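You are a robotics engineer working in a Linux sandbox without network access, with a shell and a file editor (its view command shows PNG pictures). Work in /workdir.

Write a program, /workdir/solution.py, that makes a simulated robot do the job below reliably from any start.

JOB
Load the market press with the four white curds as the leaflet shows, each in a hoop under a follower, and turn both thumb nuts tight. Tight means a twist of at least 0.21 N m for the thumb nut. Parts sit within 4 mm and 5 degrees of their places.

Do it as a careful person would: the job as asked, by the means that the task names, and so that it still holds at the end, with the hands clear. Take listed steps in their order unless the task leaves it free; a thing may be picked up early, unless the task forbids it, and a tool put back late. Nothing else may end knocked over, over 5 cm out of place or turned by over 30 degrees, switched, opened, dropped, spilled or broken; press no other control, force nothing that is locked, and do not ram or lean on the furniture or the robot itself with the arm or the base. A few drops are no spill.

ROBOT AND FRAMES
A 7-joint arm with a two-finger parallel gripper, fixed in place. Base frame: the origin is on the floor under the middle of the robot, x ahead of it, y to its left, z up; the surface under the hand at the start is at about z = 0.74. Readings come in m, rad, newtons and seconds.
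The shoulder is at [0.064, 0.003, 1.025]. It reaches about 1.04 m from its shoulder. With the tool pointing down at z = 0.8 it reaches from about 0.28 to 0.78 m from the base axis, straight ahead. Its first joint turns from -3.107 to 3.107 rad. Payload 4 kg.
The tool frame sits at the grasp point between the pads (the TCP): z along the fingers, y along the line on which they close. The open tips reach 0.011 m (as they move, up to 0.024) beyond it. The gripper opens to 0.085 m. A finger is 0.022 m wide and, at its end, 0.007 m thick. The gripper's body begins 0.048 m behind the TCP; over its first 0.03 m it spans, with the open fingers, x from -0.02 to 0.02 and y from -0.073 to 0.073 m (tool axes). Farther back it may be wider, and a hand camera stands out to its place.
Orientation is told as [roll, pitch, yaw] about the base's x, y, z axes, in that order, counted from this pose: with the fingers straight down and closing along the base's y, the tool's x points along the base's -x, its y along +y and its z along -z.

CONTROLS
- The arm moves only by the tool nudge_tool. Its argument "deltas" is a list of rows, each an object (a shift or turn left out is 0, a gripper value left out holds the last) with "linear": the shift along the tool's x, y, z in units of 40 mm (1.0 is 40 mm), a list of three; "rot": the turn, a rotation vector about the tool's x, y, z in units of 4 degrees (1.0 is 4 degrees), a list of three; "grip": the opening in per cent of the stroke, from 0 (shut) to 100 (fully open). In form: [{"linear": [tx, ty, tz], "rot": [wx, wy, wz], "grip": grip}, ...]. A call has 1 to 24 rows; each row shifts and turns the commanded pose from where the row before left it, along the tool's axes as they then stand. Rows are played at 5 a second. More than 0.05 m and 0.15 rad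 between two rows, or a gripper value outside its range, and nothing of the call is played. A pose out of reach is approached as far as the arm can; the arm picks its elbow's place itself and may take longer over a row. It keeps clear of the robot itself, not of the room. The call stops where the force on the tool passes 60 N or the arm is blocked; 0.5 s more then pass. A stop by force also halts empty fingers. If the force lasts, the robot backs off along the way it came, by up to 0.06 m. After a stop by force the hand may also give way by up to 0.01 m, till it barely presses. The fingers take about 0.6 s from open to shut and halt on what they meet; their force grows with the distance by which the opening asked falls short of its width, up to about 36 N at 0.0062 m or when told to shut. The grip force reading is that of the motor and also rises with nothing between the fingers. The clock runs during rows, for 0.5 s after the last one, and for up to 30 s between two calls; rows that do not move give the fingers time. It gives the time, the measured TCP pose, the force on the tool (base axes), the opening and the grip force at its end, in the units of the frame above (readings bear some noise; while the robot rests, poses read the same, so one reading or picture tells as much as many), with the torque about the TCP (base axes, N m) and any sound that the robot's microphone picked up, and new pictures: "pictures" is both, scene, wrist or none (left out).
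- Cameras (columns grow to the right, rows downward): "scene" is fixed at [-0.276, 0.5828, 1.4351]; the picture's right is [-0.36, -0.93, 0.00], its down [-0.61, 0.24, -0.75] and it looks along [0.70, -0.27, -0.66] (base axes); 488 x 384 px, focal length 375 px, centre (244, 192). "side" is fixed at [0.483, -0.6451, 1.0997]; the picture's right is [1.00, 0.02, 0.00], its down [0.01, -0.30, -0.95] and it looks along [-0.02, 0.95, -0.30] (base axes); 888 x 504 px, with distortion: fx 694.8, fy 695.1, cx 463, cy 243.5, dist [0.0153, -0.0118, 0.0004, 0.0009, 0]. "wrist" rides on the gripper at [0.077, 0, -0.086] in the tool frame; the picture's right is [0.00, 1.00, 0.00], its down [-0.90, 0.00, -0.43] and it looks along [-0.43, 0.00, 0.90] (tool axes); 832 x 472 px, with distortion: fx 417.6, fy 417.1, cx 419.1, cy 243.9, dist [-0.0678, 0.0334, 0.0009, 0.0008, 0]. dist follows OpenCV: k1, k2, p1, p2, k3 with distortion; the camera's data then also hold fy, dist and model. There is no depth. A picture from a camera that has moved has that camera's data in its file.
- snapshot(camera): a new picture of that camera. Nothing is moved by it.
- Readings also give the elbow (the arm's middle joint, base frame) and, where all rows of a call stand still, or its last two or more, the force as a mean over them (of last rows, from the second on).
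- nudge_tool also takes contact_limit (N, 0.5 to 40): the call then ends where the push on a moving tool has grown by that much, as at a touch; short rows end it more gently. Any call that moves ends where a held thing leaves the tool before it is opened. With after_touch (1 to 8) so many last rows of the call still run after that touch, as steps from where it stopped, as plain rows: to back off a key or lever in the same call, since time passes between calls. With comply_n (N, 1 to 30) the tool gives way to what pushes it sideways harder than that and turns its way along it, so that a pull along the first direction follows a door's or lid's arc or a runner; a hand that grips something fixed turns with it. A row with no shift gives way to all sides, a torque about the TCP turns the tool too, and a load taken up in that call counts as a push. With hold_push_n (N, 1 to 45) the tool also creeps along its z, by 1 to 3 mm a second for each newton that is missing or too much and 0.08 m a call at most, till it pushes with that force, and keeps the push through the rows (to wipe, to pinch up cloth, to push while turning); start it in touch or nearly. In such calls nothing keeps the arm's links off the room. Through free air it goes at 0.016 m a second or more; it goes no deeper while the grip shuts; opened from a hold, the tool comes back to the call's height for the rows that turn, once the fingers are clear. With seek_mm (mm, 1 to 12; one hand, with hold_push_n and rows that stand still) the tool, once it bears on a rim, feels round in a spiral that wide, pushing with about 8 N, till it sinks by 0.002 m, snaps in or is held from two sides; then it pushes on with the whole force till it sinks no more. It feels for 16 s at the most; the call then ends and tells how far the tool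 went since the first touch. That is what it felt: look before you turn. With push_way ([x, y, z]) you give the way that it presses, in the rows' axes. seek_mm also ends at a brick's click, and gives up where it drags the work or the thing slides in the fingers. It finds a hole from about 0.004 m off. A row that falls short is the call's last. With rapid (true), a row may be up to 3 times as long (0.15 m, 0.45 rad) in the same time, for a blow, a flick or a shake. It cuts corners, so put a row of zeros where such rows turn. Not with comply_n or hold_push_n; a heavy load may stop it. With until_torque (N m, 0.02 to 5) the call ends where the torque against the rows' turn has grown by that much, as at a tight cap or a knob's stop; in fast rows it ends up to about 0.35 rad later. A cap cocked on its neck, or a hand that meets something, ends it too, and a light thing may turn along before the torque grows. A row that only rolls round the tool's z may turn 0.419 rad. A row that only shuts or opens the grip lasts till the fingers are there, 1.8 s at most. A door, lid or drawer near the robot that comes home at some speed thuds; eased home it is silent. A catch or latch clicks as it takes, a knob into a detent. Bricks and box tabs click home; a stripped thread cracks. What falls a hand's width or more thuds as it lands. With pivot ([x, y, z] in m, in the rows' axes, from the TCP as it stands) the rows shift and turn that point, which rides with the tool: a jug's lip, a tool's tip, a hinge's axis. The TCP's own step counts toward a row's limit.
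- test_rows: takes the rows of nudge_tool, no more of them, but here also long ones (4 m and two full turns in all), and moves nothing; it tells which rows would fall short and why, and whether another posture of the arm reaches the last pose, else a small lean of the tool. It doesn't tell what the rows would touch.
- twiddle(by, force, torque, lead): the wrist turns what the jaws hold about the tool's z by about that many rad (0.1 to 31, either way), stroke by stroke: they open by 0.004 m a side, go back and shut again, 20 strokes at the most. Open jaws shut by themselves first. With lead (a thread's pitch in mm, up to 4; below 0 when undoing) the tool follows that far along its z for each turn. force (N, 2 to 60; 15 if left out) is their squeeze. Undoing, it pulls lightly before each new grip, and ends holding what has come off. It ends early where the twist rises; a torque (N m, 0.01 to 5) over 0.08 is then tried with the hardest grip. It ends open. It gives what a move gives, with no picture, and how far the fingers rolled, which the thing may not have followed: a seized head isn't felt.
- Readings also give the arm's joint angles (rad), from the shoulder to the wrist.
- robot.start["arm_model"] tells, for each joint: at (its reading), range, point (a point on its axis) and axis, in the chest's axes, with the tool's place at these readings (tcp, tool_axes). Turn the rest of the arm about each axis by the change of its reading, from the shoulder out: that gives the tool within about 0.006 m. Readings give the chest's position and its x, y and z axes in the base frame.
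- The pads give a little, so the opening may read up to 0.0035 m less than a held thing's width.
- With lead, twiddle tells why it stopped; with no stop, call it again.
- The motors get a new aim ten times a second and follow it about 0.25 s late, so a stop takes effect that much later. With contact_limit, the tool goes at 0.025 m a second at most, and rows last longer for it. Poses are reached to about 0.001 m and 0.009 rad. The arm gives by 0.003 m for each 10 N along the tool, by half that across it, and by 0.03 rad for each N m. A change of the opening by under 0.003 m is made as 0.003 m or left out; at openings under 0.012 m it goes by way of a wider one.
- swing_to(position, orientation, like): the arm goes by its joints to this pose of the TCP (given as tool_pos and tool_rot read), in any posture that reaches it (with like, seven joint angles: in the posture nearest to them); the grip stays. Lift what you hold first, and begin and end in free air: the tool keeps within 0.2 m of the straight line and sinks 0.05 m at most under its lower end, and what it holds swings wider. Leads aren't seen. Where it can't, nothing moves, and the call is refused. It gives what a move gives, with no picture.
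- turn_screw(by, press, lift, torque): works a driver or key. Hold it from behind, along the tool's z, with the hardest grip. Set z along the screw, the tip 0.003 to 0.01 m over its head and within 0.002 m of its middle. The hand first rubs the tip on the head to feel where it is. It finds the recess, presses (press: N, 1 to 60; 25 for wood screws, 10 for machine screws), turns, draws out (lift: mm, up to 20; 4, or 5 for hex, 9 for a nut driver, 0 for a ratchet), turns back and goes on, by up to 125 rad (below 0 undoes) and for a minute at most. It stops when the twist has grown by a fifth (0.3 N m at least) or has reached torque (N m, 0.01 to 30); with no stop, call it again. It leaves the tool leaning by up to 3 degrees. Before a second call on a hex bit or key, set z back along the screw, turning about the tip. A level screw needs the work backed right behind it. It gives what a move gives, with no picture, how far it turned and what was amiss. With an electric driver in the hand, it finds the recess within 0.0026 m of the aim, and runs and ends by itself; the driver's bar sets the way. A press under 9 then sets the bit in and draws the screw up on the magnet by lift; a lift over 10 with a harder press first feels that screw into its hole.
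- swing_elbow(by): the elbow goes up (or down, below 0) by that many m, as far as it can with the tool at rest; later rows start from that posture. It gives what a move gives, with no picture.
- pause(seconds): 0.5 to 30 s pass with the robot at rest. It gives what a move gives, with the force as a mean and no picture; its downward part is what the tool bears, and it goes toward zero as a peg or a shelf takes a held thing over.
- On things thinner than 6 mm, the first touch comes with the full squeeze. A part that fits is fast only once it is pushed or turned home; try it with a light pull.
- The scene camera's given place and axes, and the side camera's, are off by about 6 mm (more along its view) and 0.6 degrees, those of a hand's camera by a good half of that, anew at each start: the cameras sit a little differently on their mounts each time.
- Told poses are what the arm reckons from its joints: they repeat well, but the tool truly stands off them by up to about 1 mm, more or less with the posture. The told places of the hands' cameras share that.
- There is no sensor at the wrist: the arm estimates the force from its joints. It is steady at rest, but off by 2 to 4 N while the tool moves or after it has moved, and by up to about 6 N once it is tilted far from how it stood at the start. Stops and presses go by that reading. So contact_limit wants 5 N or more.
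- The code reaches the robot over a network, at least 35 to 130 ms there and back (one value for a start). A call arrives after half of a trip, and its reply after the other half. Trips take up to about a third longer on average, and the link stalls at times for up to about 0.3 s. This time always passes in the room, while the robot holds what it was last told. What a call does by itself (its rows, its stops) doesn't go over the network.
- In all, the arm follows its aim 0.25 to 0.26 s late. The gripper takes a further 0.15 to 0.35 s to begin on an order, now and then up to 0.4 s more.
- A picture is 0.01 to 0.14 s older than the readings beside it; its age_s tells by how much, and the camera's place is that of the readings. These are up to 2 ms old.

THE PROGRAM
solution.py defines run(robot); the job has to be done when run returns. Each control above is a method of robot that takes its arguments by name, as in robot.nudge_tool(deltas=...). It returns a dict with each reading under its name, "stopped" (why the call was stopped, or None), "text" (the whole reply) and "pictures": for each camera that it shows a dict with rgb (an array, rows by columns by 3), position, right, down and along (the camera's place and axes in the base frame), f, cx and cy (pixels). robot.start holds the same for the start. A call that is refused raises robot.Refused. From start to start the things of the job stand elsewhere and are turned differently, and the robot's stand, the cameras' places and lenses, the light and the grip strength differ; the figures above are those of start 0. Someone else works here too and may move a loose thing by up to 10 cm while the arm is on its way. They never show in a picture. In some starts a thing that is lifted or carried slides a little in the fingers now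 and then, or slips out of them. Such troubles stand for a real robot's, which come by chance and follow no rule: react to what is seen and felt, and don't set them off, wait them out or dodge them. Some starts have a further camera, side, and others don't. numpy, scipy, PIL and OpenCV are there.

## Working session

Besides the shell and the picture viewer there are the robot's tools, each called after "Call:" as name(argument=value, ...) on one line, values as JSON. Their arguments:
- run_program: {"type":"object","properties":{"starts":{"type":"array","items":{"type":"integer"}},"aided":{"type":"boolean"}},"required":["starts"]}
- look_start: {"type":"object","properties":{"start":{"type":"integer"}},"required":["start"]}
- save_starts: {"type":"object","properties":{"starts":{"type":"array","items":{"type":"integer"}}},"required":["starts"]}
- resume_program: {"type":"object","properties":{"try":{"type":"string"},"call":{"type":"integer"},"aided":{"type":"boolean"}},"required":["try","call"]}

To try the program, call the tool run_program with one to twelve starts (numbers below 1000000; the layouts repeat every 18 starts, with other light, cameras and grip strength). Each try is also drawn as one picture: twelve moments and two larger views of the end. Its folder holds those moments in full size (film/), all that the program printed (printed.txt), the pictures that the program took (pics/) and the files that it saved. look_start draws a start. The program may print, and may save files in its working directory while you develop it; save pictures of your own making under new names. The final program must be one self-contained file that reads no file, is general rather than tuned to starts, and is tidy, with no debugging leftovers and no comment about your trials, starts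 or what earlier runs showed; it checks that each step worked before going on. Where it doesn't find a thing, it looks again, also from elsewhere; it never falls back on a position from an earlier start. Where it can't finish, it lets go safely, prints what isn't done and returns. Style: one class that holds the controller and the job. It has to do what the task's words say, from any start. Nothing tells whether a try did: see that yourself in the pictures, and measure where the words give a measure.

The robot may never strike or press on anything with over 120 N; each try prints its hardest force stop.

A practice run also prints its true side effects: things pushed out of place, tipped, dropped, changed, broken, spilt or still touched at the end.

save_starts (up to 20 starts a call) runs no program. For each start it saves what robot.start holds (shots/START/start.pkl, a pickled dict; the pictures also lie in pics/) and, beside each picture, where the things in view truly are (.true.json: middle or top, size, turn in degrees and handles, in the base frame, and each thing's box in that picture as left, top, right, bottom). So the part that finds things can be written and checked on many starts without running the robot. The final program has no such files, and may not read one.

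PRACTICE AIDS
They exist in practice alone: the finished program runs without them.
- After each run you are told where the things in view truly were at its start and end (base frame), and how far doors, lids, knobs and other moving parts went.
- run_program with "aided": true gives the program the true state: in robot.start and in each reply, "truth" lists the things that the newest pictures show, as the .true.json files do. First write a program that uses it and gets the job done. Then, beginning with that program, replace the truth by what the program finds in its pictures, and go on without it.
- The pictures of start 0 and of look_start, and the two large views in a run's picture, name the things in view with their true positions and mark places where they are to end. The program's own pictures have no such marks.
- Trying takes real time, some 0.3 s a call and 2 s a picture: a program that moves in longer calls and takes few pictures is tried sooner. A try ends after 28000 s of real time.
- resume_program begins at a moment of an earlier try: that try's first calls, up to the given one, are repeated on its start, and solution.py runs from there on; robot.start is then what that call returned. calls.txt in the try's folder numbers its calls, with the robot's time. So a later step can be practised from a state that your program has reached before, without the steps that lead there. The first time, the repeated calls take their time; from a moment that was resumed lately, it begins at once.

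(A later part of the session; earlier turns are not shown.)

```bash
cd /workdir && cat src/60_job*
```

```text
# ---------------------------------------------------------------- the job

class MarketPress:
    """Moves the arm, keeps track of the things on the table, and builds the press step by step.

    A step that goes wrong raises RuntimeError; the hand then gets clear and the step is tried anew.
    """

    def __init__(self, robot):
        self.robot, self.arm = robot, measure_arm(robot.start)
        self.camera = Record(correction=(np.zeros(3), np.eye(3)), table=np.ones(3), margin=41)
        self.steps, self.built, self.loose = leaflet_steps(), [], []
        self.stand = self.leaflet = self.held = None
        self.taken, self.grip_rate = False, 4000.0
        self.note(robot.start)
        self.aim = self.pose

    # ------------------------------------------------------------ moving and looking

    def note(self, reply):
        self.reply, self.gap = reply, reply["finger_gap"]
        self.pose = np.array(reply["tool_pos"]), Rotation.from_euler("xyz", reply["tool_rot"]).as_matrix() @ TOOL_DOWN

    def follow(self, poses, **options):
        """Goes through the poses and tells whether the last one was reached."""
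        for first in range(0, len(poses), 24):
            rows = []
            for pose in poses[first:first + 24]:
                shift, turn = compose(invert(self.aim), pose)
                rows.append({"linear": (shift / 0.04).tolist(), "rot": (np.degrees(spin_of(turn)) / 4).tolist()})
                self.aim = pose
            self.note(self.robot.nudge_tool(deltas=rows, **options))
            astray = (np.linalg.norm(self.pose[0] - self.aim[0]) > 0.008
                      or np.linalg.norm(spin_of(self.pose[1] @ self.aim[1].T)) > 0.05)
            if self.reply["stopped"] or astray:
                self.say("halt", self.reply["stopped"], self.change(self.pose, self.aim), self.reply["ft_force"], self.gap)  #D
                self.aim = self.pose
                if self.held and "left the tool" in (self.reply["stopped"] or ""):
                    raise RuntimeError(f"the {self.held.shape.name} slipped in the fingers")
                return False
        return True

    def move(self, poses, **options):
        if not self.follow(poses, **options):
            raise RuntimeError(f"the arm did not get through ({self.reply['stopped'] or 'out of reach'})")

    def feel(self, goal, step=0.005, limit=8):
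        """Goes straight to the goal, slowly, and stops at a touch; tells whether the way was free."""
        return self.follow(straight(self.aim, goal, step), contact_limit=limit)

    def grip(self, *openings):
        rows = [{"grip": float(np.clip(100 * opening / STROKE, 0, 100))} for opening in openings]
        self.note(self.robot.nudge_tool(deltas=rows + [{}, {}]))
        self.say("grip", round(openings[-1], 4), self.gap, self.reply["grasp_force"])  #D
        if 5 < self.reply["grasp_force"] < 20 and self.gap - openings[-1] > 0.002:
            self.grip_rate = self.reply["grasp_force"] / (self.gap - openings[-1])

    def swing(self, goal):
        """Goes to the goal by the joints, which also brings the elbow up."""
        self.note(self.robot.swing_to(position=goal[0].tolist(), like=posture(self.arm, goal).tolist(),
                                      orientation=Rotation.from_matrix(goal[1] @ TOOL_DOWN).as_euler("xyz").tolist()))
        self.aim = self.pose

    def travel(self, goal):
        """Goes up, over everything, and down to the goal."""
        points = skins([thing for thing in (self.stand, self.leaflet) if thing]) if self.stand else np.zeros((0, 3))
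        for height in SAFE_HEIGHT + np.array([0, 0.03, 0.06, 0.1]):
            start, end = raised(self.arm, self.aim, height), raised(self.arm, goal, height)
            cruise = arc(self.arm, start, end)
            if min(self.room(tool, points) for tool in cruise) > 0.02:
                break
        self.move(straight(self.aim, start) + cruise + straight(end, goal))

    def room(self, tool, points):
        """How near the hand and what it holds come to the points."""
        room = distance(tool, hand_boxes(self.gap), points)
        if self.held:
            half = self.held.shape.half
            room = min(room, distance(compose(tool, self.held.grip), np.array([[-half, half]]), points))
        return room

    def snap(self):
        self.note(self.robot.pause(seconds=0.5))
        return self.robot.snapshot(camera="wrist")["pictures"]["wrist"]

    def look(self):
        """A view from where the hand is; later moves count from the pose that it tells."""
        view = make_view(self.snap(), self.gap, self.camera)
        self.aim = view.tool
        return view

    def gaze(self, target, side, yaw=0.0, height=SAFE_HEIGHT):
        """A pose from which the camera sees the target clear of the fingers, so far to one side of the picture."""
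        heading, radius = to_polar(self.arm, (target, TOOL_DOWN))[:2]
        for lean in np.arange(0, 0.8, 0.1):
            rot = from_polar(self.arm, [heading, radius, 0, yaw, 0, lean * np.sign(0.45 - radius)])[1]
            sight, eye = rot @ (-0.33, side, 1), rot @ CAMERA_PLACE
            pose = target - eye + sight * (height + eye[2] - target[2]) / sight[2], rot
            if leeway(self.arm, pose) > 0.1:
                break
        return raised(self.arm, pose, height)

    def look_from(self, pose):
        self.travel(pose)
        return self.look()

    # ------------------------------------------------------------ finding things

    def overview_poses(self):
        headings = [-0.6, 0.05, 0.7, 1.35][::1 if to_polar(self.arm, self.aim)[0] < 0.4 else -1]
        return [from_polar(self.arm, [heading, 0.48, 1.17, 0, 0, -0.3]) for heading in headings]

    def survey(self):
        """Looks over the whole table and round the stand, and learns from it how the camera sits."""
        self.move(straight(self.aim, shifted(self.aim, (1.1 - self.aim[0][2]) * UP)))
        poses = self.overview_poses()
        self.swing(poses[0])
        shots = []
        for pose in poses:
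            self.travel(pose)
            shots.append((self.snap(), self.gap))
        self.camera.table = table_colour([make_view(*shot, self.camera) for shot in shots])
        place, yaw = self.only_hint([make_view(*shot, self.camera) for shot in shots], STAND)
        for turn in (-1.9, -0.6, 0.6, 1.9):
            self.travel(self.gaze(place + 0.08 * UP, 0, turn, 1.1))
            shots.append((self.snap(), self.gap))
        self.camera.correction = camera_correction([make_view(*shot, self.camera) for shot in shots])
        self.camera.margin = 7
        self.overview = [make_view(*shot, self.camera) for shot in shots]
        self.stand = Record(shape=STAND, pose=(place, spin(yaw * UP)))
        self.check_stand(self.overview[4:], (14, 14, 10, 8, 5, 3, 3))
        place, yaw = self.only_hint(self.overview, LEAFLET)
        self.leaflet = Record(shape=LEAFLET, pose=(place, spin(yaw * UP)))
        self.update(self.overview, self.stand.pose[0], 0.7)

    def only_hint(self, views, shape):
        hints = colour_hints(views, shape, "white", TABLE + 0.007, np.array([0.45, 0.1]), 0.6, 1)
        if not hints:
            raise RuntimeError(f"the {shape.name} was not found")
        return np.r_[hints[0][0][:2], TABLE], hints[0][1]

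    def check_stand(self, views, reaches=(8, 5, 3, 3)):
        """Measures the stand anew by its rods and its tray."""
        views = [covered(view, self.built + self.in_hand(view)) for view in views]
        pose = fit(views, STAND, self.stand.pose, (0.01, 0.01, 0.0005, 0.0005, 0.0005, 0.1), reaches)
        score = support(views, STAND, pose)
        self.say("stand", self.change(pose, self.stand.pose), round(score, 2))  #D
        if score < 0.3:
            raise RuntimeError("the stand is not where it was")
        self.stand.pose = pose

    def in_hand(self, view):
        return [Record(shape=self.held.shape, pose=compose(view.tool, self.held.grip))] if self.held else []

    def update(self, views, middle, radius):
        """Replaces what is known of the loose parts within radius of middle by what the views show."""
        found = [thing for thing in scan(views, middle, radius)
                 if not any(overlap(part, thing) for part in self.built)]
        for thing in found:
            thing.failures = sum(other.failures for other in self.loose if apart(other.pose, thing.pose)[0] < 0.01)
        self.loose = found + [thing for thing in self.loose if np.linalg.norm((thing.pose[0] - middle)[:2]) > radius - 0.01
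                              and not any(overlap(other, thing) for other in found)]
        self.show(found)  #D

    def obstacles(self, besides=None):
        return skins([thing for thing in self.loose + self.built + [self.stand, self.leaflet] if thing is not besides])

    def look_round(self):
        """Looks over the whole table anew."""
        self.update([self.look_from(pose) for pose in self.overview_poses()], self.stand.pose[0], 0.7)

    def look_at(self, target):
        """Two views of the target from above."""
        poses = sorted((self.gaze(target, side) for side in (-0.33, 0.33)),
                       key=lambda pose: np.linalg.norm(pose[0] - self.aim[0]))
        self.travel(poses[0])
        if abs(self.reply["joint angles"][2]) > 0.25:
            self.swing(poses[0])
        return [self.look(), self.look_from(poses[1])]

    def find(self, step):
        """The loose part that is easiest to use for this step as it lies now, and two views that show it."""
        def effort(thing):
            grasp = self.grasp_for(step, thing, self.overview)
            return (grasp.cost if grasp else 20) + 60 * max(0.7 - thing.score, 0) + 2 * thing.failures

        for _ in range(5):
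            known = [thing for thing in self.loose if thing.shape is step.shape]
            if not known:
                self.look_round()
                continue
            guess = (min(known, key=effort) if known[1:] else known[0]).pose[0]
            views = self.look_at(guess)
            self.update(views, guess, 0.15)
            for thing in self.loose:
                if thing.shape is step.shape and np.linalg.norm(thing.pose[0] - guess) < 0.03:
                    return thing, views
        raise RuntimeError(f"no {step.shape.name} was found")

    # ------------------------------------------------------------ picking up

    def seat(self, step):
        """Where the step's part belongs, going by the part or the rods that guide it."""
        pose = compose(self.stand.pose, (step.place, np.eye(3)))
        if step.guide is None:
            return pose
        guide, aside = self.built[step.guide].pose, step.place - self.steps[step.guide].place
        along = guide[1][:, 0] * np.sign(guide[1][:, 0] @ pose[1][:, 0])
        return np.r_[(guide[0] + aside[0] * along)[:2], pose[0][2]], pose[1]

    def release_for(self, step, hold, besides=None):
        return plan_release(self.arm, step.shape, hold, self.seat(step), TABLE + step.mouth, self.obstacles(besides))

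    def grasp_for(self, step, thing, views):
        """The best grasp, counting what it costs to put the part in place with it, or else to take it anew."""
        costs = {}

        def onward(hold):
            if id(hold) not in costs:
                release = self.release_for(step, hold, thing)
                costs[id(hold)] = release.cost if release else 4.0
            return costs[id(hold)]

        return plan_grasp(self.arm, thing, self.obstacles(thing), floor_map(views, thing.pose[0]), onward)

    def approach(self, step, thing, views):
        """Brings the open hand close to the thing and looks at it from there; gives the grasp."""
        shape, far = thing.shape, views
        for number in range(3):
            grasp = self.grasp_for(step, thing, far)
            if grasp is None:
                raise RuntimeError(f"the hand does not get at the {shape.name}")
            self.say("grasp", shape.name, round(grasp.cost, 2), round(grasp.room, 4), grasp.opening, to_polar(self.arm, grasp.tool), grasp.hold[0], spin_of(TOOL_DOWN @ grasp.hold[1]))  #D
            self.travel(grasp.start)
            self.grip(grasp.opening)
            views = [self.look()] + views
            seen = identify(views, shape, thing.pose[0], np.arctan2(*thing.pose[1][1::-1, 0]), thing.pose)
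            pose, planned = twin(shape, seen.pose, thing.pose[1]), thing.pose
            self.say("close", self.change(pose, thing.pose), round(seen.score, 2), round(support(views[:1], shape, pose), 2))  #D
            if support(views[:1], shape, pose) < 0.45 or apart(pose, planned)[0] > 0.012:
                raise RuntimeError(f"the {shape.name} is not where it was")
            thing.pose = pose
            if apart(pose, planned)[1] < 0.07:
                grasp.tool, grasp.start = (compose(pose, compose(invert(planned), tool)) for tool in (grasp.tool, grasp.start))
                return grasp
        raise RuntimeError(f"the {shape.name} could not be made out")

    def pick(self, step):
        """Finds the step's part, takes it and lifts it."""
        shape = step.shape
        thing, views = self.find(step)
        thing.failures += 1
        grasp = self.approach(step, thing, views)
        self.move(straight(self.aim, grasp.start))
        if not self.feel(grasp.tool):
            raise RuntimeError(f"the hand met something on its way to the {shape.name}")
        planned = compose(grasp.tool, invert(grasp.hold))
        view = self.look()
        pose = fit([view], shape, planned, (0.003, 0.003, 0.001, 0.02, 0.02, 0.02), (20, 12, 8, 5, 3, 3))
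        self.say("between", self.change(pose, planned), round(support([view], shape, pose), 2))  #D
        if support([view], shape, pose) < 0.4 or apart(pose, planned)[0] > 0.004:
            raise RuntimeError(f"the {shape.name} is not between the fingers")
        self.shut_on(shape)
        if not self.gripping(shape):
            self.grip(grasp.opening)
            raise RuntimeError(f"the fingers did not shut on the {shape.name}")
        view = self.look()
        slack = (0.003, 0.003, 0.00005 if shape.is_round else 0.001, 0.03, 0.03, 0.03)
        pose = fit([view], as_held(shape, self.gap), (np.r_[pose[0][:2], planned[0][2]], pose[1]), slack, (12, 8, 5, 3, 3))
        self.say("shut", self.change(compose(invert(view.tool), pose), invert(grasp.hold)), round(support([view], as_held(shape, self.gap), pose), 2))  #D
        self.loose = [other for other in self.loose if other is not thing]
        self.held, self.taken = Record(shape=shape, grip=compose(invert(view.tool), pose)), True
        self.move(straight(self.aim, shifted(self.aim, 0.05 * UP), 0.01))
        self.check_grip(self.look())

    def shut_on(self, shape):
        """Shuts the fingers on a part; on a curd in small steps, so that they do not overshoot."""
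        goal = 2 * shape.half[1] - shape.squeeze
        if shape is not CURD:
            return self.grip(goal)
        for openings in ((goal + 0.006, goal + 0.003, goal), (goal - 0.003,)):
            self.grip(*openings)
            self.note(self.robot.pause(seconds=1.5))
            self.say("settled", self.gap, self.reply["grasp_force"])  #D
            if self.reply["grasp_force"] > 0.7:
                return

    def gripping(self, shape):
        """Whether the opening is that of fingers which hold such a part."""
        return -(0.009 if shape is CURD else min(0.6 * shape.squeeze, 0.0045)) < self.gap - 2 * shape.half[1] < 0.003

    def check_grip(self, view, jolted=True):
        """Measures how the part sits in the hand."""
        shape = self.held.shape
        grip, score = track(covered(view, self.built), as_held(shape, self.gap), self.held.grip, jolted)
        self.say("in hand", self.change(grip, self.held.grip), round(score, 2), grip[0] * 1000, self.gap, self.reply["grasp_force"])  #D
        if not self.gripping(shape) or shape is CURD and score < (0.35 if self.reply["grasp_force"] > 0.5 else 0.5):
            self.held = None
            raise RuntimeError(f"the {shape.name} slipped out of the fingers")
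        self.held.grip = grip

    # ------------------------------------------------------------ putting in place

    def check_guide(self, step, views):
        """Measures anew what the step's part has to find."""
        if step.guide is None:
            return self.check_stand(views)
        guide = self.built[step.guide]
        others = [thing for thing in self.built + [self.stand] if thing is not guide]
        views = [covered(view, others + self.in_hand(view)) for view in views]
        pose = fit(views, guide.shape, guide.pose, (0.005, 0.005, 0.0005, 0.005, 0.005, 0.05), (8, 5, 3, 3))
        score = support(views, guide.shape, pose)
        self.say("guide", self.change(pose, guide.pose), round(score, 2))  #D
        if score < 0.35:
            raise RuntimeError(f"the {guide.shape.name} in the press is not where it was")
        guide.pose = pose

    def line_up(self, step, release):
        """Brings the part just over its seat; gives the tool's pose for letting go."""
        shape = step.shape
        self.say("release", round(release.cost, 2), round(release.room, 4), round(release.drop, 4), to_polar(self.arm, release.tool))  #D
        over = shifted(release.tool, (SAFE_HEIGHT - release.tool[0][2]) * UP)
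        if step.guide is None:
            ahead = 0.0 if shape is NUT else 0.04
            spots = [compose(over, (np.array([ahead, side, -0.02]), np.eye(3))) for side in (-0.12, 0.12)]
        else:
            spots = [over]
        views = [self.look_from(raised(self.arm, spot, SAFE_HEIGHT)) for spot in spots]
        for rise in (0.02, 0.008, 0.008, 0.008, 0.008):
            self.check_grip(views[-1])
            self.check_guide(step, views)
            tool = self.tool_for(step, release)
            bottom = self.seat(step)[0][2] + release.drop - shape.half[2] - HUB * (shape is NUT)
            hover = shifted(tool, (TABLE + step.mouth + rise - bottom) * UP)
            self.say("error", self.change(hover, self.aim))  #D
            if apart(hover, self.aim)[0] < 0.002 and apart(hover, self.aim)[1] < 0.03:
                self.move(straight(self.aim, hover))
                return tool
            over = raised(self.arm, hover, self.aim[0][2])
            self.move(straight(self.aim, over) + straight(over, hover, 0.03))
            views.append(self.look())
        raise RuntimeError(f"the {shape.name} could not be lined up")

    def tool_for(self, step, release):
        """The tool pose, next to the planned one, that has the part as it is now held upright over its seat."""
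        seat = twin(step.shape, self.seat(step), release.tool[1] @ self.held.grip[1])
        return compose(shifted(seat, release.drop * UP), invert(self.held.grip))

    def let_go(self):
        """Opens the fingers a little and draws the hand up."""
        width, self.held = 2 * self.held.shape.half[1], None
        self.grip(width + 0.012)
        self.rise()

    def rise(self):
        """Draws the open hand up from round a part."""
        clear = shifted(self.aim, 0.02 * UP)
        self.move(straight(self.aim, clear, 0.01) + straight(clear, raised(self.arm, clear, clear[0][2] + 0.02), 0.01))

    def put(self, step):
        """Lowers the held part onto its seat and lets go of it."""
        shape = step.shape
        release = self.release_for(step, invert(self.held.grip))
        if release is None:
            self.set_aside()
            raise RuntimeError(f"the {shape.name} had to be set down for a new hold")
        tool = self.line_up(step, release)
        free = self.feel(tool)
        self.say("lowered", free, self.change(self.pose, tool), self.reply["ft_force"])  #D
        view = self.look()
        self.check_grip(view, jolted=False)
        above = (compose(view.tool, self.held.grip)[0] - self.seat(step)[0])[2] - release.drop
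        self.say("above", round(above * 1000, 1))  #D
        if above > 0.0035:
            raise RuntimeError(f"the {shape.name} caught on its way down")
        self.let_go()
        if not self.accept(step, [self.look(), self.look_from(raised(self.arm, self.aim, SAFE_HEIGHT))]):
            raise RuntimeError(f"the {shape.name} does not sit in its place")

    def accept(self, step, views):
        """Counts the step as done if the views show its part in its place."""
        seat, inside = self.seat(step), step.shape is CURD
        model = CURD_TOP if inside else step.shape
        others = [thing for thing in self.built + [self.stand] if not (inside and thing is self.built[step.guide])]
        views = [covered(view, others) for view in views]
        pose = fit(views, model, seat, (0.005, 0.005, 0.003, 0.1, 0.1, 0.05), (8, 5, 3, 3))
        score, (shift, turn) = support(views, model, pose), apart(twin(model, pose, seat[1]), seat)
        self.say("placed", self.change(pose, seat), round(score, 2))  #D
        if score < (0.62 if inside else 0.48) or shift > 0.004 or turn > 0.085:
            return False
        self.built.append(Record(shape=step.shape, pose=(np.r_[pose[0][:2], seat[0][2]], seat[1])))
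        self.taken = False
        return True

    def set_aside(self):
        """Stands the held part upright on a free spot of the table."""
        shape, points = self.held.shape, self.obstacles()
        for seat in free_spots(self.overview, shape, points, self.aim[0]):
            release = plan_release(self.arm, shape, invert(self.held.grip), seat, None, points)
            if release and release.cost < 0.5:
                self.travel(shifted(release.tool, 0.04 * UP))
                self.feel(release.tool)
                self.let_go()
                self.loose.append(Record(shape=shape, pose=seat, score=1.0, failures=0))
                self.taken = False
                return
        raise RuntimeError(f"there is no room to set the {shape.name} down")

    # ------------------------------------------------------------ the thumb nuts

    def round_nut(self, nut, yaw):
        """The tool's pose on the nut's axis, with the fingertips beside its head."""
        polar = to_polar(self.arm, (nut.pose[0] + NUT_HOLD * UP, TOOL_DOWN))
        return from_polar(self.arm, [*polar[:3], yaw, 0, 0])

    def centre_on(self, nut):
        """Measures the nut from two sides and brings the open hand round it, ready for a stroke."""
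        tool = self.round_nut(nut, 0.2)
        if apart(self.aim, tool)[0] < 0.01:
            self.move(arc(self.arm, self.aim, tool))
        else:
            self.travel(shifted(tool, 0.022 * UP))
            self.grip(NUT_OPEN)
            if not self.feel(tool):
                raise RuntimeError("the hand met something on its way to the thumb nut")
        views = [self.look()]
        self.move(arc(self.arm, self.aim, self.round_nut(nut, SWEEP / 2)))
        views.append(self.look())
        pose = fit(views, NUT, nut.pose, (0.003, 0.003, 0.005, 0.003, 0.003, 0.01), (20, 12, 8, 5, 3, 3))
        self.say("nut", pose[0] * 1000, self.change(pose, nut.pose), round(support(views, NUT, pose), 2), self.reply["joint angles"])  #D
        if support(views, NUT, pose) < 0.4:
            raise RuntimeError("the thumb nut is not on its rod")
        nut.pose = pose
        tool = self.round_nut(nut, SWEEP / 2)
        for _ in range(2):
            self.say("centre", self.change(self.aim, tool))  #D
            if np.linalg.norm((self.aim[0] - tool[0])[:2]) < 0.0007:
                break
            self.move(straight(self.aim, tool))
            self.look()

    def pinch_nut(self, force):
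        self.grip(2 * NUT.half[1] - 0.0015 - force / self.grip_rate)
        if not self.gripping(NUT):
            raise RuntimeError("the fingers did not shut on the thumb nut")

    def roll(self, angle, step=0.2, **options):
        """Rolls the hand clockwise, as seen from above."""
        count = int(abs(angle) / step) + 1
        self.move([(self.aim[0], self.aim[1] @ spin(angle * share * UP)) for share in np.arange(1, count + 1) / count], **options)

    def run_down(self, nut):
        """Starts a nut on its thread and turns it down until it is just short of the bar."""
        bar = next(part for part in self.built if part.shape is BAR)
        lowest = bar.pose[0][2] + BAR.half[2] + HUB + NUT.half[2] + 0.001
        loose = TABLE + self.steps[-1].place[2] - 0.0015
        for _ in range(8):
            self.centre_on(nut)
            height = nut.pose[0][2]
            left = 2 * np.pi * (height - lowest) / PITCH
            strokes = min(int(np.ceil(left / SWEEP)), 4)
            for stroke in range(strokes):
                if stroke:
                    self.roll(-min(left / strokes, SWEEP), 0.3)
                pressed = height > loose and stroke == 0
                self.pinch_nut(20 if pressed else 12)
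                self.roll(min(left / strokes, SWEEP), **({"step": 0.14, "hold_push_n": 5} if pressed else {}))
                self.grip(NUT_OPEN)
            if left < 4 * SWEEP:
                return self.rise()
        raise RuntimeError("the thumb nut does not go down its thread")

    def twist(self, nut):
        """Turns a nut on with a firm grip; tells whether it is so tight that the fingers slip over its corners."""
        self.centre_on(nut)
        self.say("idle", self.reply["ft_torque"])  #D
        self.pinch_nut(FIRM)
        angles = [head_angle(self.look(), nut.pose)]
        while len(angles) < 6:
            self.roll(np.pi / 4)
            self.say("torque", self.reply["ft_torque"][2], self.gap, self.reply["grasp_force"])  #D
            angles.append(head_angle(self.look(), nut.pose))
            stays = np.abs(wrap(12 * np.diff(angles[-3:]))) < 12 * 0.1
            self.say("turned", np.round(np.degrees(-np.diff(angles)[-1]) % 30, 1), self.reply["ft_torque"][2], self.reply["text"].split("chest axes")[-1].splitlines()[1:])  #D
            if stays.sum() == 2:
                break
        self.grip(NUT_OPEN)
        self.say("idle", self.reply["ft_torque"])  #D
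        self.rise()
        return stays.sum() == 2

    def tighten(self):
        """Runs both nuts down, then tightens them in turns so that the bar stays level."""
        nuts, tight = self.built[:-3:-1], 0
        for nut in nuts:
            self.run_down(nut)
        for nut in nuts[::-1] * 8:
            tight = tight + 1 if self.twist(nut) else 0
            if tight == 3:
                return
        raise RuntimeError("the thumb nuts did not get tight")

    # ------------------------------------------------------------ the whole job

    def get_clear(self):
        """Takes the hand up from where a step broke off, with the part if it still has it."""
        if self.held:
            self.check_grip(self.look())
        elif self.aim[0][2] < SAFE_HEIGHT - 0.03:
            self.move(straight(self.aim, shifted(self.aim, -0.05 * self.aim[1][:, 2]), 0.015))
        self.move(straight(self.aim, raised(self.arm, self.aim, SAFE_HEIGHT), 0.02))

    def build(self, step):
        """Gets one part into its place, whatever happens on the way."""
        for attempt in range(8):
            try:
                if attempt:
                    self.get_clear()
                if self.taken and not self.held:
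                    if self.accept(step, self.look_at(self.seat(step)[0])):
                        return
                    self.look_round()
                    self.taken = False
                if not self.held:
                    self.pick(step)
                return self.put(step)
            except RuntimeError as mishap:
                print(f"Trying again: {mishap}.")
                self.say("MISHAP", mishap)  #D
        raise RuntimeError(f"the {step.shape.name} could not be put in its place")

    def run(self):
        self.survey()
        self.resume()

    def resume(self):
        for step in self.steps[len(self.built):]:
            self.mark()  #D
            self.build(step)
        self.mark()  #D
        self.tighten()
        self.mark()  #D


def run(robot):
    MarketPress(robot).run()
```

```bash
cd /workdir && cat src/30_shapes* src/40_fit*
```

```text
# ---------------------------------------------------------------- the things of the job

def ring(radius, height, count=36, x=0.0):
    angles = (np.arange(count) + 0.5) * 2 * np.pi / count
    return np.c_[x + radius * np.cos(angles), radius * np.sin(angles), np.full(count, height)]


def block(x, y, z):
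    return corners([(-x, -y, -z), (x, y, z)])


def barrel(radius, height, end_radius, bevel):
    return np.concatenate([ring(r, side * z) for r, z in ((radius, height - bevel), (end_radius, height))
                           for side in (-1, 1)])


def lattice(half, step):
    """Points on the top and the bottom of a block."""
    spans = [np.linspace(-h, h, int(2 * h / step) + 2) for h in half[:2]]
    return np.array(list(itertools.product(*spans, (-half[2], half[2]))))


def marks(points, darker, face):
    """Edges inside a thing's outline: points, the way to the darker side, and the face that must be seen."""
    points = np.array(points, float)
    return np.stack([points, np.broadcast_to(darker, points.shape), np.broadcast_to(face, points.shape)], axis=1)


def rim_marks(radius, height, count=36):
    """A top edge above a darker wall."""
    return marks(ring(radius, height, count), ring(1, 0, count), unit(ring(1, 0.02, count)))


def face_marks(radius, height, count=36, x=0.0):
    """A round face inside a darker bevel."""
    return marks(ring(radius, height, count, x), ring(1, 0, count), UP)


def hole_marks(radius, height, count=16, x=0.0):
    return marks(ring(radius, height, count, x), -ring(1, 0, count), UP)


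def beam_marks(width, height):
    """The holes of a plank or bar, and its long top edges above their darker sides."""
    return [hole_marks(0.0055, height, x=side * ROD) for side in (-1, 1)] + [
        marks([(x, side * width, height) for x in np.linspace(-0.11, 0.11, 24)], (0, side, 0), (0, side, 0))
        for side in (-1, 1)]


def groove_marks(height):
    """The grooves of a plank's two drain discs."""
    found = []
    for middle, k, side in itertools.product((-SEAT, SEAT), range(-3, 4), (-1, 1)):
        y = 0.00555 * k
        half = np.sqrt(0.0212 ** 2 - y ** 2)
        found.append(marks([(middle + x * half, y + side * 0.00065, height) for x in (-0.6, 0.6)], (0, -side, 0), UP))
        found.append(marks([(middle + side * half, y, height)], (-side, 0, 0), UP))
    return found


def both_ends(found):
    return found + [mark * (1, -1, -1) for mark in found]


def make_part(name, colour, body, edges, depths, squeeze, offsets=None):
    """A part: a convex body round its middle, the edges that show inside its outline, and how to hold it.

    The fingertips go down its sides by one of the depths and shut by squeeze further than its width.
    Long parts are held at one of the offsets from their middle.
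    """
    half = np.full(3, np.linalg.norm(body[:, :2], axis=1).max())
    if offsets:
        half = body.max(axis=0)
        skin = lattice(half, 0.008)
    else:
        half[2] = body[:, 2].max()
        skin = np.concatenate([ring(half[0], z, 20) for z in np.linspace(-half[2], half[2], 5)]
                              + [ring(0.008, half[2], 3)])
    return Record(name=name, colour=colour, pieces=[body], marks=np.concatenate(edges), half=half, skin=skin,
                  is_round=not offsets, depths=depths, squeeze=squeeze, offsets=offsets or (0.0,))


def make_stand():
    """The tray and its two rods; the origin is on the table."""
    rods = [np.r_[ring(0.004, 0.1, 16, x), ring(0.004, ROD_TOP - 0.001, 16, x), ring(0.003, ROD_TOP, 16, x)]
            for x in (-ROD, ROD)]
    sides = [(x, side * 0.059, 0.011) for x in np.linspace(-0.11, 0.11, 16) for side in (-1, 1)]
    ends = [(side * 0.134, y, 0.011) for y in np.linspace(-0.04, 0.04, 8) for side in (-1, 1)]
    edges = [marks(sides, np.sign(sides) * (0, 1, 0), UP), marks(ends, np.sign(ends) * (1, 0, 0), UP)]
    edges += [face_marks(0.003, ROD_TOP, 16, x) for x in (-ROD, ROD)]
    tray = lattice((0.14, 0.065, 0.02), 0.008)
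    skin = [tray[(tray[:, 2] > 0) & (np.abs(tray[:, :2]) > (0.13, 0.055)).any(axis=1)]]
    skin += [ring(0.0045, z, 6, x) for x in (-ROD, ROD) for z in np.linspace(0.01, ROD_TOP, 22)]
    return Record(name="stand", colour=None, pieces=rods, marks=np.concatenate(edges), skin=np.concatenate(skin),
                  half=np.array([0.14, 0.065, ROD_TOP]), is_round=False)


def make_leaflet():
    """The leaflet as an obstacle; the origin is under its lower edge, and it leans back along y."""
    sheet = lattice((0.225, 0.155, 0.012), 0.015) + (0, 0.15, 0)
    return Record(name="leaflet", skin=sheet @ spin([np.radians(61), 0, 0]).T, half=np.array([0.21, 0.15, 0.13]),
                  is_round=False)


TABLE, BOARD = 0.740, 0.750
ROD, SEAT, ROD_TOP, TRAY_FLOOR = 0.098, 0.042, 0.220, 0.009
DISC, HUB, LEAD_IN, PITCH = 0.006, 0.0045, 0.0075, 0.00125
PLANK = make_part("plank", None, block(0.115, 0.028, 0.007), beam_marks(0.028, 0.007) + groove_marks(0.007 + DISC),
                  (0.0115, 0.009, 0.006), 0.012, (0.023, 0.0, -0.03, 0.06, -0.06))
BAR = make_part("bar", "green", block(0.115, 0.014, 0.01), both_ends(beam_marks(0.014, 0.01)),
                (0.016, 0.012, 0.008), 0.012, (-0.027, 0.023, -0.06, 0.06))
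HOOP = make_part("hoop", "white", barrel(0.028, 0.027, 0.028, 0.001),
                 both_ends([rim_marks(0.028, 0.027), hole_marks(0.025, 0.0258, 36)]), (0.026, 0.018), 0.004)
CURD = make_part("curd", "white", barrel(0.023, 0.019, 0.0204, 0.003), both_ends([rim_marks(0.0204, 0.019)]),
                 (0.02, 0.017, 0.013), 0.0045)
FOLLOWER = make_part("follower", "red", barrel(0.0235, 0.015, 0.0215, 0.002),
                     both_ends([rim_marks(0.0235, 0.013), face_marks(0.0215, 0.015)]), (0.015, 0.011), 0.012)
NUT = make_part("thumb nut", "brass", barrel(0.015, 0.0055, 0.015, 0.001),
                both_ends([rim_marks(0.015, 0.0055, 24), hole_marks(0.004, 0.0055)]), (0.011, 0.008, 0.005), 0.012)
NUT.skin = np.r_[NUT.skin, ring(0.007, -0.0055 - HUB, 8)]
STAND, LEAFLET = make_stand(), make_leaflet()
CURD_TOP = Record(**{**vars(CURD), "pieces": [], "colour": None, "marks": face_marks(0.0204, 0.019, 48)})
NUT_RIM = Record(**{**vars(NUT), "pieces": [], "colour": None, "marks": face_marks(0.0147, 0.0055, 144)})


def as_held(shape, gap):
    """The part's shape between the fingers, where a curd is squashed along its y."""
    scale = np.array([1, min(gap / 0.046, 1) if shape is CURD else 1, 1])
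    edges = shape.marks.copy()
    edges[:, 0] *= scale
    return Record(**{**vars(shape), "pieces": [shape.pieces[0] * scale], "marks": edges,
                     "colour": None if shape.is_round else shape.colour})


def twin(shape, pose, like):
    """Of the poses that look the same as this one, the one that is turned least from the rotation like."""
    axis = pose[1][:, 2] * (1 if pose[1][:, 2] @ like[:, 2] > 0 else -1)
    rot = spin(turn_between(like[:, 2], axis)) @ like
    if not shape.is_round:
        rot = spin(turn_between(rot[:, 0], pose[1][:, 0] * (1 if pose[1][:, 0] @ rot[:, 0] > 0 else -1))) @ rot
    return pose[0], rot


def leaflet_steps():
    """The parts in the leaflet's order.

    Each step tells where the part's middle goes in the stand's frame, which earlier step's part
    guides it (None for the rods), and the height of the tip or rim that it has to find on its way down.
    """
    steps, floor = [], TRAY_FLOOR

    def add(shape, x, bottom, guide, mouth):
        steps.append(Record(shape=shape, place=np.array([x, 0, bottom + shape.half[2]]), guide=guide, mouth=mouth))
        return bottom + 2 * shape.half[2]

    for _ in range(2):
        plank = len(steps)
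        face = add(PLANK, 0, floor, None, ROD_TOP)
        rim, _ = (add(HOOP, x, face, plank, face + DISC) for x in (-SEAT, SEAT))
        curds, _ = (add(CURD, x, face + DISC, plank + k, rim) for k, x in ((1, -SEAT), (2, SEAT)))
        floor, _ = (add(FOLLOWER, x, curds, plank + k, rim) for k, x in ((1, -SEAT), (2, SEAT)))
    add(BAR, 0, floor, None, ROD_TOP)
    for x in (-ROD, ROD):
        add(NUT, x, ROD_TOP - LEAD_IN + HUB, None, ROD_TOP)
    return steps

# ---------------------------------------------------------------- finding things

def contour(view, shape, pose):
    """Points on the thing's outline and inner edges, their pixels, and the edges' normals in the picture."""
    points, normals = [], []
    for piece in shape.pieces:
        local = (carry(pose, piece) - view.pose[0]) @ view.pose[1]
        flat = local[:, :2] / np.maximum(local[:, 2:], 0.01)
        order = cv2.convexHull(flat.astype(np.float32), returnPoints=False)[:, 0]
        order = np.r_[order, order[0]]
        sides = np.diff(flat[order], axis=0)
        run = np.r_[0, np.cumsum(np.linalg.norm(sides, axis=1))]
        spots = np.linspace(0, run[-1], (60 if shape.is_round else 110) + 1)[:-1]
        side = np.searchsorted(run, spots, side="right") - 1
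        share = ((spots - run[side]) / (run[side + 1] - run[side]))[:, None]
        points.append(carry(pose, piece[order[side]] * (1 - share) + piece[order[side + 1]] * share))
        normals.append(unit(sides[side][:, ::-1] * (1, -1)))
    outline_count = sum(map(len, points))
    inner, darker, face = carry(pose, shape.marks[:, 0]), *(shape.marks[:, k] @ pose[1].T for k in (1, 2))
    eye = unit(view.pose[0] - inner)
    seen = ((eye * face).sum(axis=1) > 0.08) & (eye @ pose[1][:, 2] * np.sign(shape.marks[:, 0, 2]) > 0.1)
    inner, darker = inner[seen], darker[seen]
    here = project(view, inner)
    along = project(view, inner + 1e-4 * np.cross(darker, pose[1][:, 2])) - here
    across = unit(along[:, ::-1] * (1, -1))
    down = project(view, inner + 1e-4 * (darker - pose[1][:, 2] * (shape.marks[seen, 2, 2:] ** 2 < 0.5)
                                         * np.sign(shape.marks[seen, 0, 2:]))) - here
    points.append(inner)
    normals.append(across * np.sign((across * down).sum(axis=1))[:, None])
    points, normals = np.concatenate(points), np.concatenate(normals)
    marked = np.arange(len(points)) >= outline_count
    in_shade = (points[:, 2] < pose[0][2] + 0.008) & (shape is CURD)
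    return Record(points=points, pixels=project(view, points), normals=normals, marked=marked,
                  coloured=~marked & ~in_shade)


def edge_profiles(view, shape, lines, reach):
    """Across each contour point: how strong an edge is at each pixel offset, by contrast and by colour."""
    offsets = np.arange(-reach - 2, reach + 3)
    pixels = lines.pixels[:, None] + lines.normals[:, None] * offsets[:, None]
    image = np.sqrt(sample(view.smooth, pixels) + 10)
    drop = (image[:, 1:-3] - image[:, 3:-1]) / np.sqrt(view.table[1] / 160)
    shaded = lines.marked[:, None] & (shape.name != "curd") & (shape is not NUT_RIM)
    contrast = np.where(shaded, np.maximum(drop.mean(axis=2), 0), np.sqrt((drop ** 2).mean(axis=2)))
    tint = sample(colour_map(view, shape.colour), pixels) if shape.colour else np.zeros(pixels.shape[:2])
    step = np.maximum(tint[:, :-4] - tint[:, 4:], 0) * lines.coloured[:, None]
    free = (sample(view.free, pixels) > 0.99) & (sample(view.cover, pixels) < lines.points[:, 2:] + 0.003)
    free = free[:, :-4] & free[:, 4:]
    return contrast * free, step * free, free[:, reach]


def edge_offsets(view, shape, lines, reach):
    """For each contour point, how far off the best edge lies (pixels) and how much it counts."""
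    contrast, step, free = edge_profiles(view, shape, lines, reach)
    offsets = np.arange(-reach, reach + 1)
    strength = contrast / (contrast + 1.0)
    if reach > 3 and shape.colour:
        strength = np.where(lines.coloured[:, None], 0.3 * strength + step, 0.7 * strength)
    best = np.argmax(strength * np.exp(-0.5 * (offsets / (1.0 * reach)) ** 2), axis=1)
    rows = np.arange(len(best))
    for _ in range(2):
        best = np.clip(best, 1, 2 * reach - 1)
        best = best + np.argmax([strength[rows, best + k] for k in (-1, 0, 1)], axis=0) - 1
    inside = (best > 0) & (best < 2 * reach)
    best = np.clip(best, 1, 2 * reach - 1)
    before, peak, after = ((contrast if reach <= 3 else strength)[rows, best + k] for k in (-1, 0, 1))
    fraction = np.clip(0.5 * (after - before) / np.maximum(2 * peak - before - after, 1e-6), -0.5, 0.5)
    return offsets[best] + fraction, strength[rows, best] ** 2 * inside * free


def fit(views, shape, start, slack, reaches, axes=np.eye(3)):
    """The pose near start whose contour lies on the pictures' edges.

    slack tells how far the pose may be off: three shifts along the axes and three turns about them.
    Each round looks as many pixels to both sides as its entry in reaches.
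    """
    pose, scaled = start, np.kron(np.eye(2), axes) / slack
    stiffness = scaled @ scaled.T
    for reach in reaches:
        slopes, misses, weights = [], [], []
        for view in views:
            lines = contour(view, shape, pose)
            miss, weight = edge_offsets(view, shape, lines, reach)
            moved = project(view, lines.points[:, None] + 1e-4 * np.eye(3)) - lines.pixels[:, None]
            slope = np.einsum("nij,nj->ni", moved, lines.normals) / 1e-4
            slopes.append(np.c_[slope, np.cross(lines.points - pose[0], slope)])
            misses.append(miss)
            weights.append(weight)
        slope, miss, weight = map(np.concatenate, (slopes, misses, weights))
        back = np.r_[start[0] - pose[0], spin_of(start[1] @ pose[1].T)]
        change, width = np.zeros(6), max(0.6, 0.3 * reach - 0.3)
        for scale in (2.5, 1.5, 1.0, 1.0):
            trust = weight / (1 + ((miss - slope @ change) / (scale * width)) ** 2) ** 2 / (2 * width) ** 2
            change = np.linalg.solve((slope.T * trust) @ slope + stiffness, (slope.T * trust) @ miss + stiffness @ back)
        pose = pose[0] + change[:3], spin(change[3:]) @ pose[1]
    return pose


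def support(views, shape, pose):
    """The share of the thing's visible contour that the pictures bear out, from 0 to 1."""
    good, count = 0.0, 0
    for view in views:
        lines = contour(view, shape, pose)
        contrast, step, free = edge_profiles(view, shape, lines, 3)
        near = contrast[:, 2:5].max(axis=1)
        sharp = np.clip(near / 0.7, 0, 1) * (near >= 0.9 * contrast.max(axis=1))
        if shape.colour:
            sharp = np.where(lines.coloured, 0.5 * sharp + 0.5 * np.clip(1.6 * step[:, 2:5].max(axis=1), 0, 1), sharp)
        good, count = good + sharp[free].sum(), count + free.sum()
    return good / max(count, 40)


def track(view, shape, grip, jolted=True):
    """The pose in the hand of a part that was last seen at grip, and its support.

    One view tells little of a small part's distance. So such a part is taken to have stayed or to have
    slid straight up or down, unless it may have been jolted and another pose is clearly better.
    """
    last, across = compose(view.tool, grip), view.tool[1][:, 1]
    ahead = unit(np.cross(across, UP))
    axes, wide = np.c_[ahead, across, np.cross(ahead, across)], (30, 20, 12, 8, 5, 3, 3)
    tries = [(0.0, 0.0, 0.0, (5, 3, 3))]
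    tries += [(0.04, down, 0.0, (8, 5, 3, 3)) for down in (0.003, 0.006, 0.009, 0.012, -0.003, -0.006)]
    tries += [(0.15, down, pitch, wide) for down in (0.0, 0.006) for pitch in (-0.25, 0, 0.25) if jolted]
    best = None
    for handicap, down, pitch, reaches in tries:
        if best and best.merit > 0.9 - handicap:
            break
        sure = shape.is_round and handicap < 0.1
        slack = (0.00005 if sure else 0.01, 0.001, 0.01, 0.02, 0.02 if sure else 0.3, 0.02)
        pose = fit([view], shape, (last[0] - down * UP, spin(pitch * across) @ last[1]), slack, reaches, axes)
        score = support([view], shape, pose)
        merit = score - handicap * (1 if shape.is_round else 0.3)
        if best is None or merit > best.merit:
            best = Record(merit=merit, score=score, grip=compose(invert(view.tool), pose))
    return best.grip, best.score


def head_angle(view, pose):
    """The yaw of a corner of the twelve-sided head of a thumb nut near this pose."""
    pose = fit([view], NUT, pose, (0.003, 0.003, 0.0003, 0.003, 0.003, 0.01), (12, 8, 5, 3, 3))
    lines = contour(view, NUT_RIM, pose)
    miss, weight = edge_offsets(view, NUT_RIM, lines, 3)
    yaw = np.arctan2(*(lines.points - pose[0]).T[1::-1])
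    waves = np.stack([np.ones_like(yaw), np.cos(yaw), np.sin(yaw), np.cos(12 * yaw), np.sin(12 * yaw)], axis=1)
    share = np.linalg.lstsq(waves * weight[:, None], miss * weight, rcond=None)[0]
    return np.arctan2(share[4], share[3]) / 12


def visible_share(view, shape, pose):
    pixels = project(view, carry(pose, shape.skin[::3]))
    return sample(view.free, pixels[None]).mean()


def footprint(shape, angle, cell):
    """A filter that answers to the thing as it shows from above, turned by this angle."""
    size = int((shape.half[0] + 0.03) / cell)
    u, v = np.meshgrid(*[np.arange(-size, size + 1) * cell] * 2)
    x, y = u * np.cos(angle) + v * np.sin(angle), v * np.cos(angle) - u * np.sin(angle)
    radius = np.hypot(x, y) / shape.half[0]
    beyond = np.maximum(np.abs(x) - shape.half[0], np.abs(y) - shape.half[1])
    if shape.is_round:
        inner = np.abs(radius - 0.92) < 0.09 if shape is HOOP else np.abs(radius - 0.6) < 0.25
        outer = np.abs(radius - 1.4) < 0.15
    elif shape is LEAFLET:
        inner = (np.abs(x) < 0.205) & (np.abs(y - 0.012) < 0.008)
        outer = (np.abs(x) < 0.205) & (np.abs(y + 0.012) < 0.008) | (np.abs(np.abs(x) - 0.228) < 0.012) & (np.abs(y) < 0.012)
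    else:
        inner, outer = np.abs(beyond + 0.009) < 0.006, np.abs(beyond - 0.011) < 0.006
    return (inner / inner.sum() - outer / outer.sum()).astype(np.float32)


def level_grid(middle, radius, cell, height):
    steps = np.arange(-radius, radius, cell)
    return np.stack([*np.meshgrid(middle[0] + steps, middle[1] + steps), np.full((len(steps),) * 2, height)], axis=-1)


def colour_plan(views, colour, grid):
    """How much each point of a level grid shows this colour; steep looks count most."""
    total, weight = np.zeros(grid.shape[:2], np.float32), np.zeros(grid.shape[:2], np.float32)
    for view in views:
        pixels = project(view, grid)
        steep = sample(view.free, pixels) * unit(view.pose[0] - grid)[..., 2].astype(np.float32) ** 8
        total += steep * sample(colour_map(view, colour), pixels)
        weight += steep
    return total / (weight + 0.003)


def colour_hints(views, shape, colour, height, middle, radius, count):
    """The likeliest places and yaws of a thing whose colour shows at this height."""
    cell = 0.002 if shape.is_round else 0.003 if shape is BAR else 0.005
    grid = level_grid(middle, radius + shape.half[0] + 0.02, cell, height)
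    plan = colour_plan(views, colour, grid)
    angles = [0.0] if shape.is_round else np.arange(0, 2 * np.pi if shape is LEAFLET else np.pi, np.pi / 36)
    answers = np.array([cv2.filter2D(plan, -1, footprint(shape, angle, cell)) for angle in angles])
    best, found = answers.max(axis=0), []
    best[np.linalg.norm(grid[..., :2] - middle[:2], axis=-1) > radius] = 0
    while len(found) < count and best.max() > 0.35:
        row, column = np.unravel_index(np.argmax(best), best.shape)
        found.append((grid[row, column], angles[np.argmax(answers[:, row, column])]))
        cv2.circle(best, (int(column), int(row)), int(max(0.025, shape.half[1]) / cell), 0, -1)
    return found


def plank_hints(views, middle, radius):
    """Places and yaws of pairs of dark holes in light wood that are as far apart as the rods."""
    grid = level_grid(middle, radius + ROD + 0.02, 0.002, BOARD + 0.012)
    collar, found = cv2.circle(np.zeros((11, 11), np.uint8), (5, 5), 5, 1), []
    for view in views:
        light = np.log(sample(view.smooth[..., 0], project(view, grid)) + 4)
        around = cv2.erode(light, collar)
        depth = (around - light) * (around > np.log(0.6 * view.table[0]))
        holes = grid[(depth > 0.4) & (depth == cv2.dilate(depth, np.ones((9, 9), np.uint8)))]
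        for a, b in itertools.combinations(holes, 2):
            place, misfit = (a + b) / 2, abs(np.linalg.norm(a - b) - 2 * ROD)
            between = sample(view.smooth[..., 0], project(view, np.linspace(a, b, 21)[None, 2:-2]))
            if misfit < 0.02 and np.linalg.norm((place - middle)[:2]) < radius and between.min() > 0.45 * view.table[0]:
                found.append((misfit, place, np.arctan2(b[1] - a[1], b[0] - a[0])))
    return [hint[1:] for hint in sorted(found, key=lambda hint: hint[0])[:12]]


def resting_poses(shape, place, yaw):
    """Ways in which a thing may rest near this place: upright, leaning on an edge, or on its side."""
    def rest(floor, lean, turn=np.eye(3)):
        rot = spin(lean) @ spin(yaw * UP) @ turn
        return np.r_[place[:2], floor - carry((0, rot), shape.skin)[:, 2].min()], rot

    poses = [rest(BOARD, 0 * UP), rest(TABLE, 0 * UP)]
    if not shape.is_round:
        across = spin(yaw * UP)[:, 1]
        poses += [rest(TABLE, side * 0.3 * np.cross(across, UP)) for side in (-1, 1)]
        poses += [rest(TABLE, side * 0.1 * across) for side in (-1, 1)]
        return poses + [rest(BOARD - 0.005, 0 * UP, spin([np.pi / 2, 0, 0]))] * (shape is BAR)
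    poses += [rest(TABLE, 0.4 * axis) for axis in ring(1, 0, 6)]
    poses += [rest(TABLE, 0.85 * axis) for axis in ring(1, 0, 8)] * (shape is NUT)
    return poses + [rest(BOARD - 0.005, np.pi / 2 * axis) for axis in ring(1, 0, 12)[:6]]


def best_views(views, shape, pose, count=3):
    """The views that show the thing whole, from near and from above."""
    def worth(view):
        way = view.pose[0] - pose[0]
        return visible_share(view, shape, pose) ** 2 * way[2] ** 2 / np.linalg.norm(way) ** 3

    return [view for view in sorted(views, key=worth, reverse=True)[:count] if visible_share(view, shape, pose) > 0.4]


def refine(views, shape, pose, reaches=(5, 3, 3), flat=False):
    """The thing fitted near this pose. One that stands flat has less freedom, and so needs less support."""
    slack = (0.01, 0.01, 0.0004, 0.003, 0.003, 0.2) if flat else (0.01, 0.01, 0.005, 0.3, 0.3, 0.2)
    pose = fit(views, shape, pose, slack, reaches)
    lowest = carry(pose, shape.skin)[:, 2].min()
    afloat = max(abs(lowest - (TABLE + BOARD) / 2) - 0.008, 0)
    return Record(shape=shape, pose=pose, score=support(views, shape, pose) + 0.04 * flat - min(10 * afloat, 0.1))


def identify(views, shape, place, yaw, guess=None):
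    """The thing near this place, in the pose that the views bear out best."""
    starts, wide = resting_poses(shape, place, yaw), (10, 7, 5, 3)
    views = best_views(views, shape, starts[0])
    if not views:
        return Record(shape=shape, pose=starts[0], score=0.0)
    flat = [refine(views, shape, start, (14,) + wide + (3,), flat=True) for start in starts[:2]]
    tries = [refine(views, shape, guess or starts[0], wide)]
    if max(thing.score for thing in flat + tries) < 0.9:
        tries += [refine(views, shape, start, wide) for start in starts[1:]]
    tries = [refine(views, shape, thing.pose) for thing in sorted(tries, key=lambda thing: -thing.score)[:3]]
    return max(flat + tries, key=lambda thing: thing.score)


def overlap(a, b):
    """Whether two findings claim the same room."""
    inside = np.abs(carry(compose(invert(a.pose), b.pose), 0.6 * b.shape.skin)) < 0.8 * a.shape.half
    return np.linalg.norm(a.pose[0] - b.pose[0]) < 0.022 or inside.all(axis=1).mean() > 0.15


def scan(views, middle, radius):
    """All loose parts within radius of middle."""
    found = []
    for shape, height, count in ((PLANK, None, 2), (BAR, 0.768, 1), (HOOP, 0.8, 4), (CURD, 0.782, 4),
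                                 (FOLLOWER, 0.776, 4), (NUT, 0.763, 2)):
        if shape is PLANK:
            hints = plank_hints(views, middle, radius)
        else:
            hints = colour_hints(views, shape, shape.colour, height, middle, radius, count + 3)
        for place, yaw in hints:
            if not any(np.linalg.norm((thing.pose[0] - place)[:2]) < 0.018 and thing.score > 0.8 for thing in found):
                found.append(identify(views, shape, place, yaw))
    things = []
    for thing in sorted(found, key=lambda thing: -thing.score):
        if thing.score > 0.55 and not any(overlap(other, thing) for other in things):
            things.append(thing)
    return things
```

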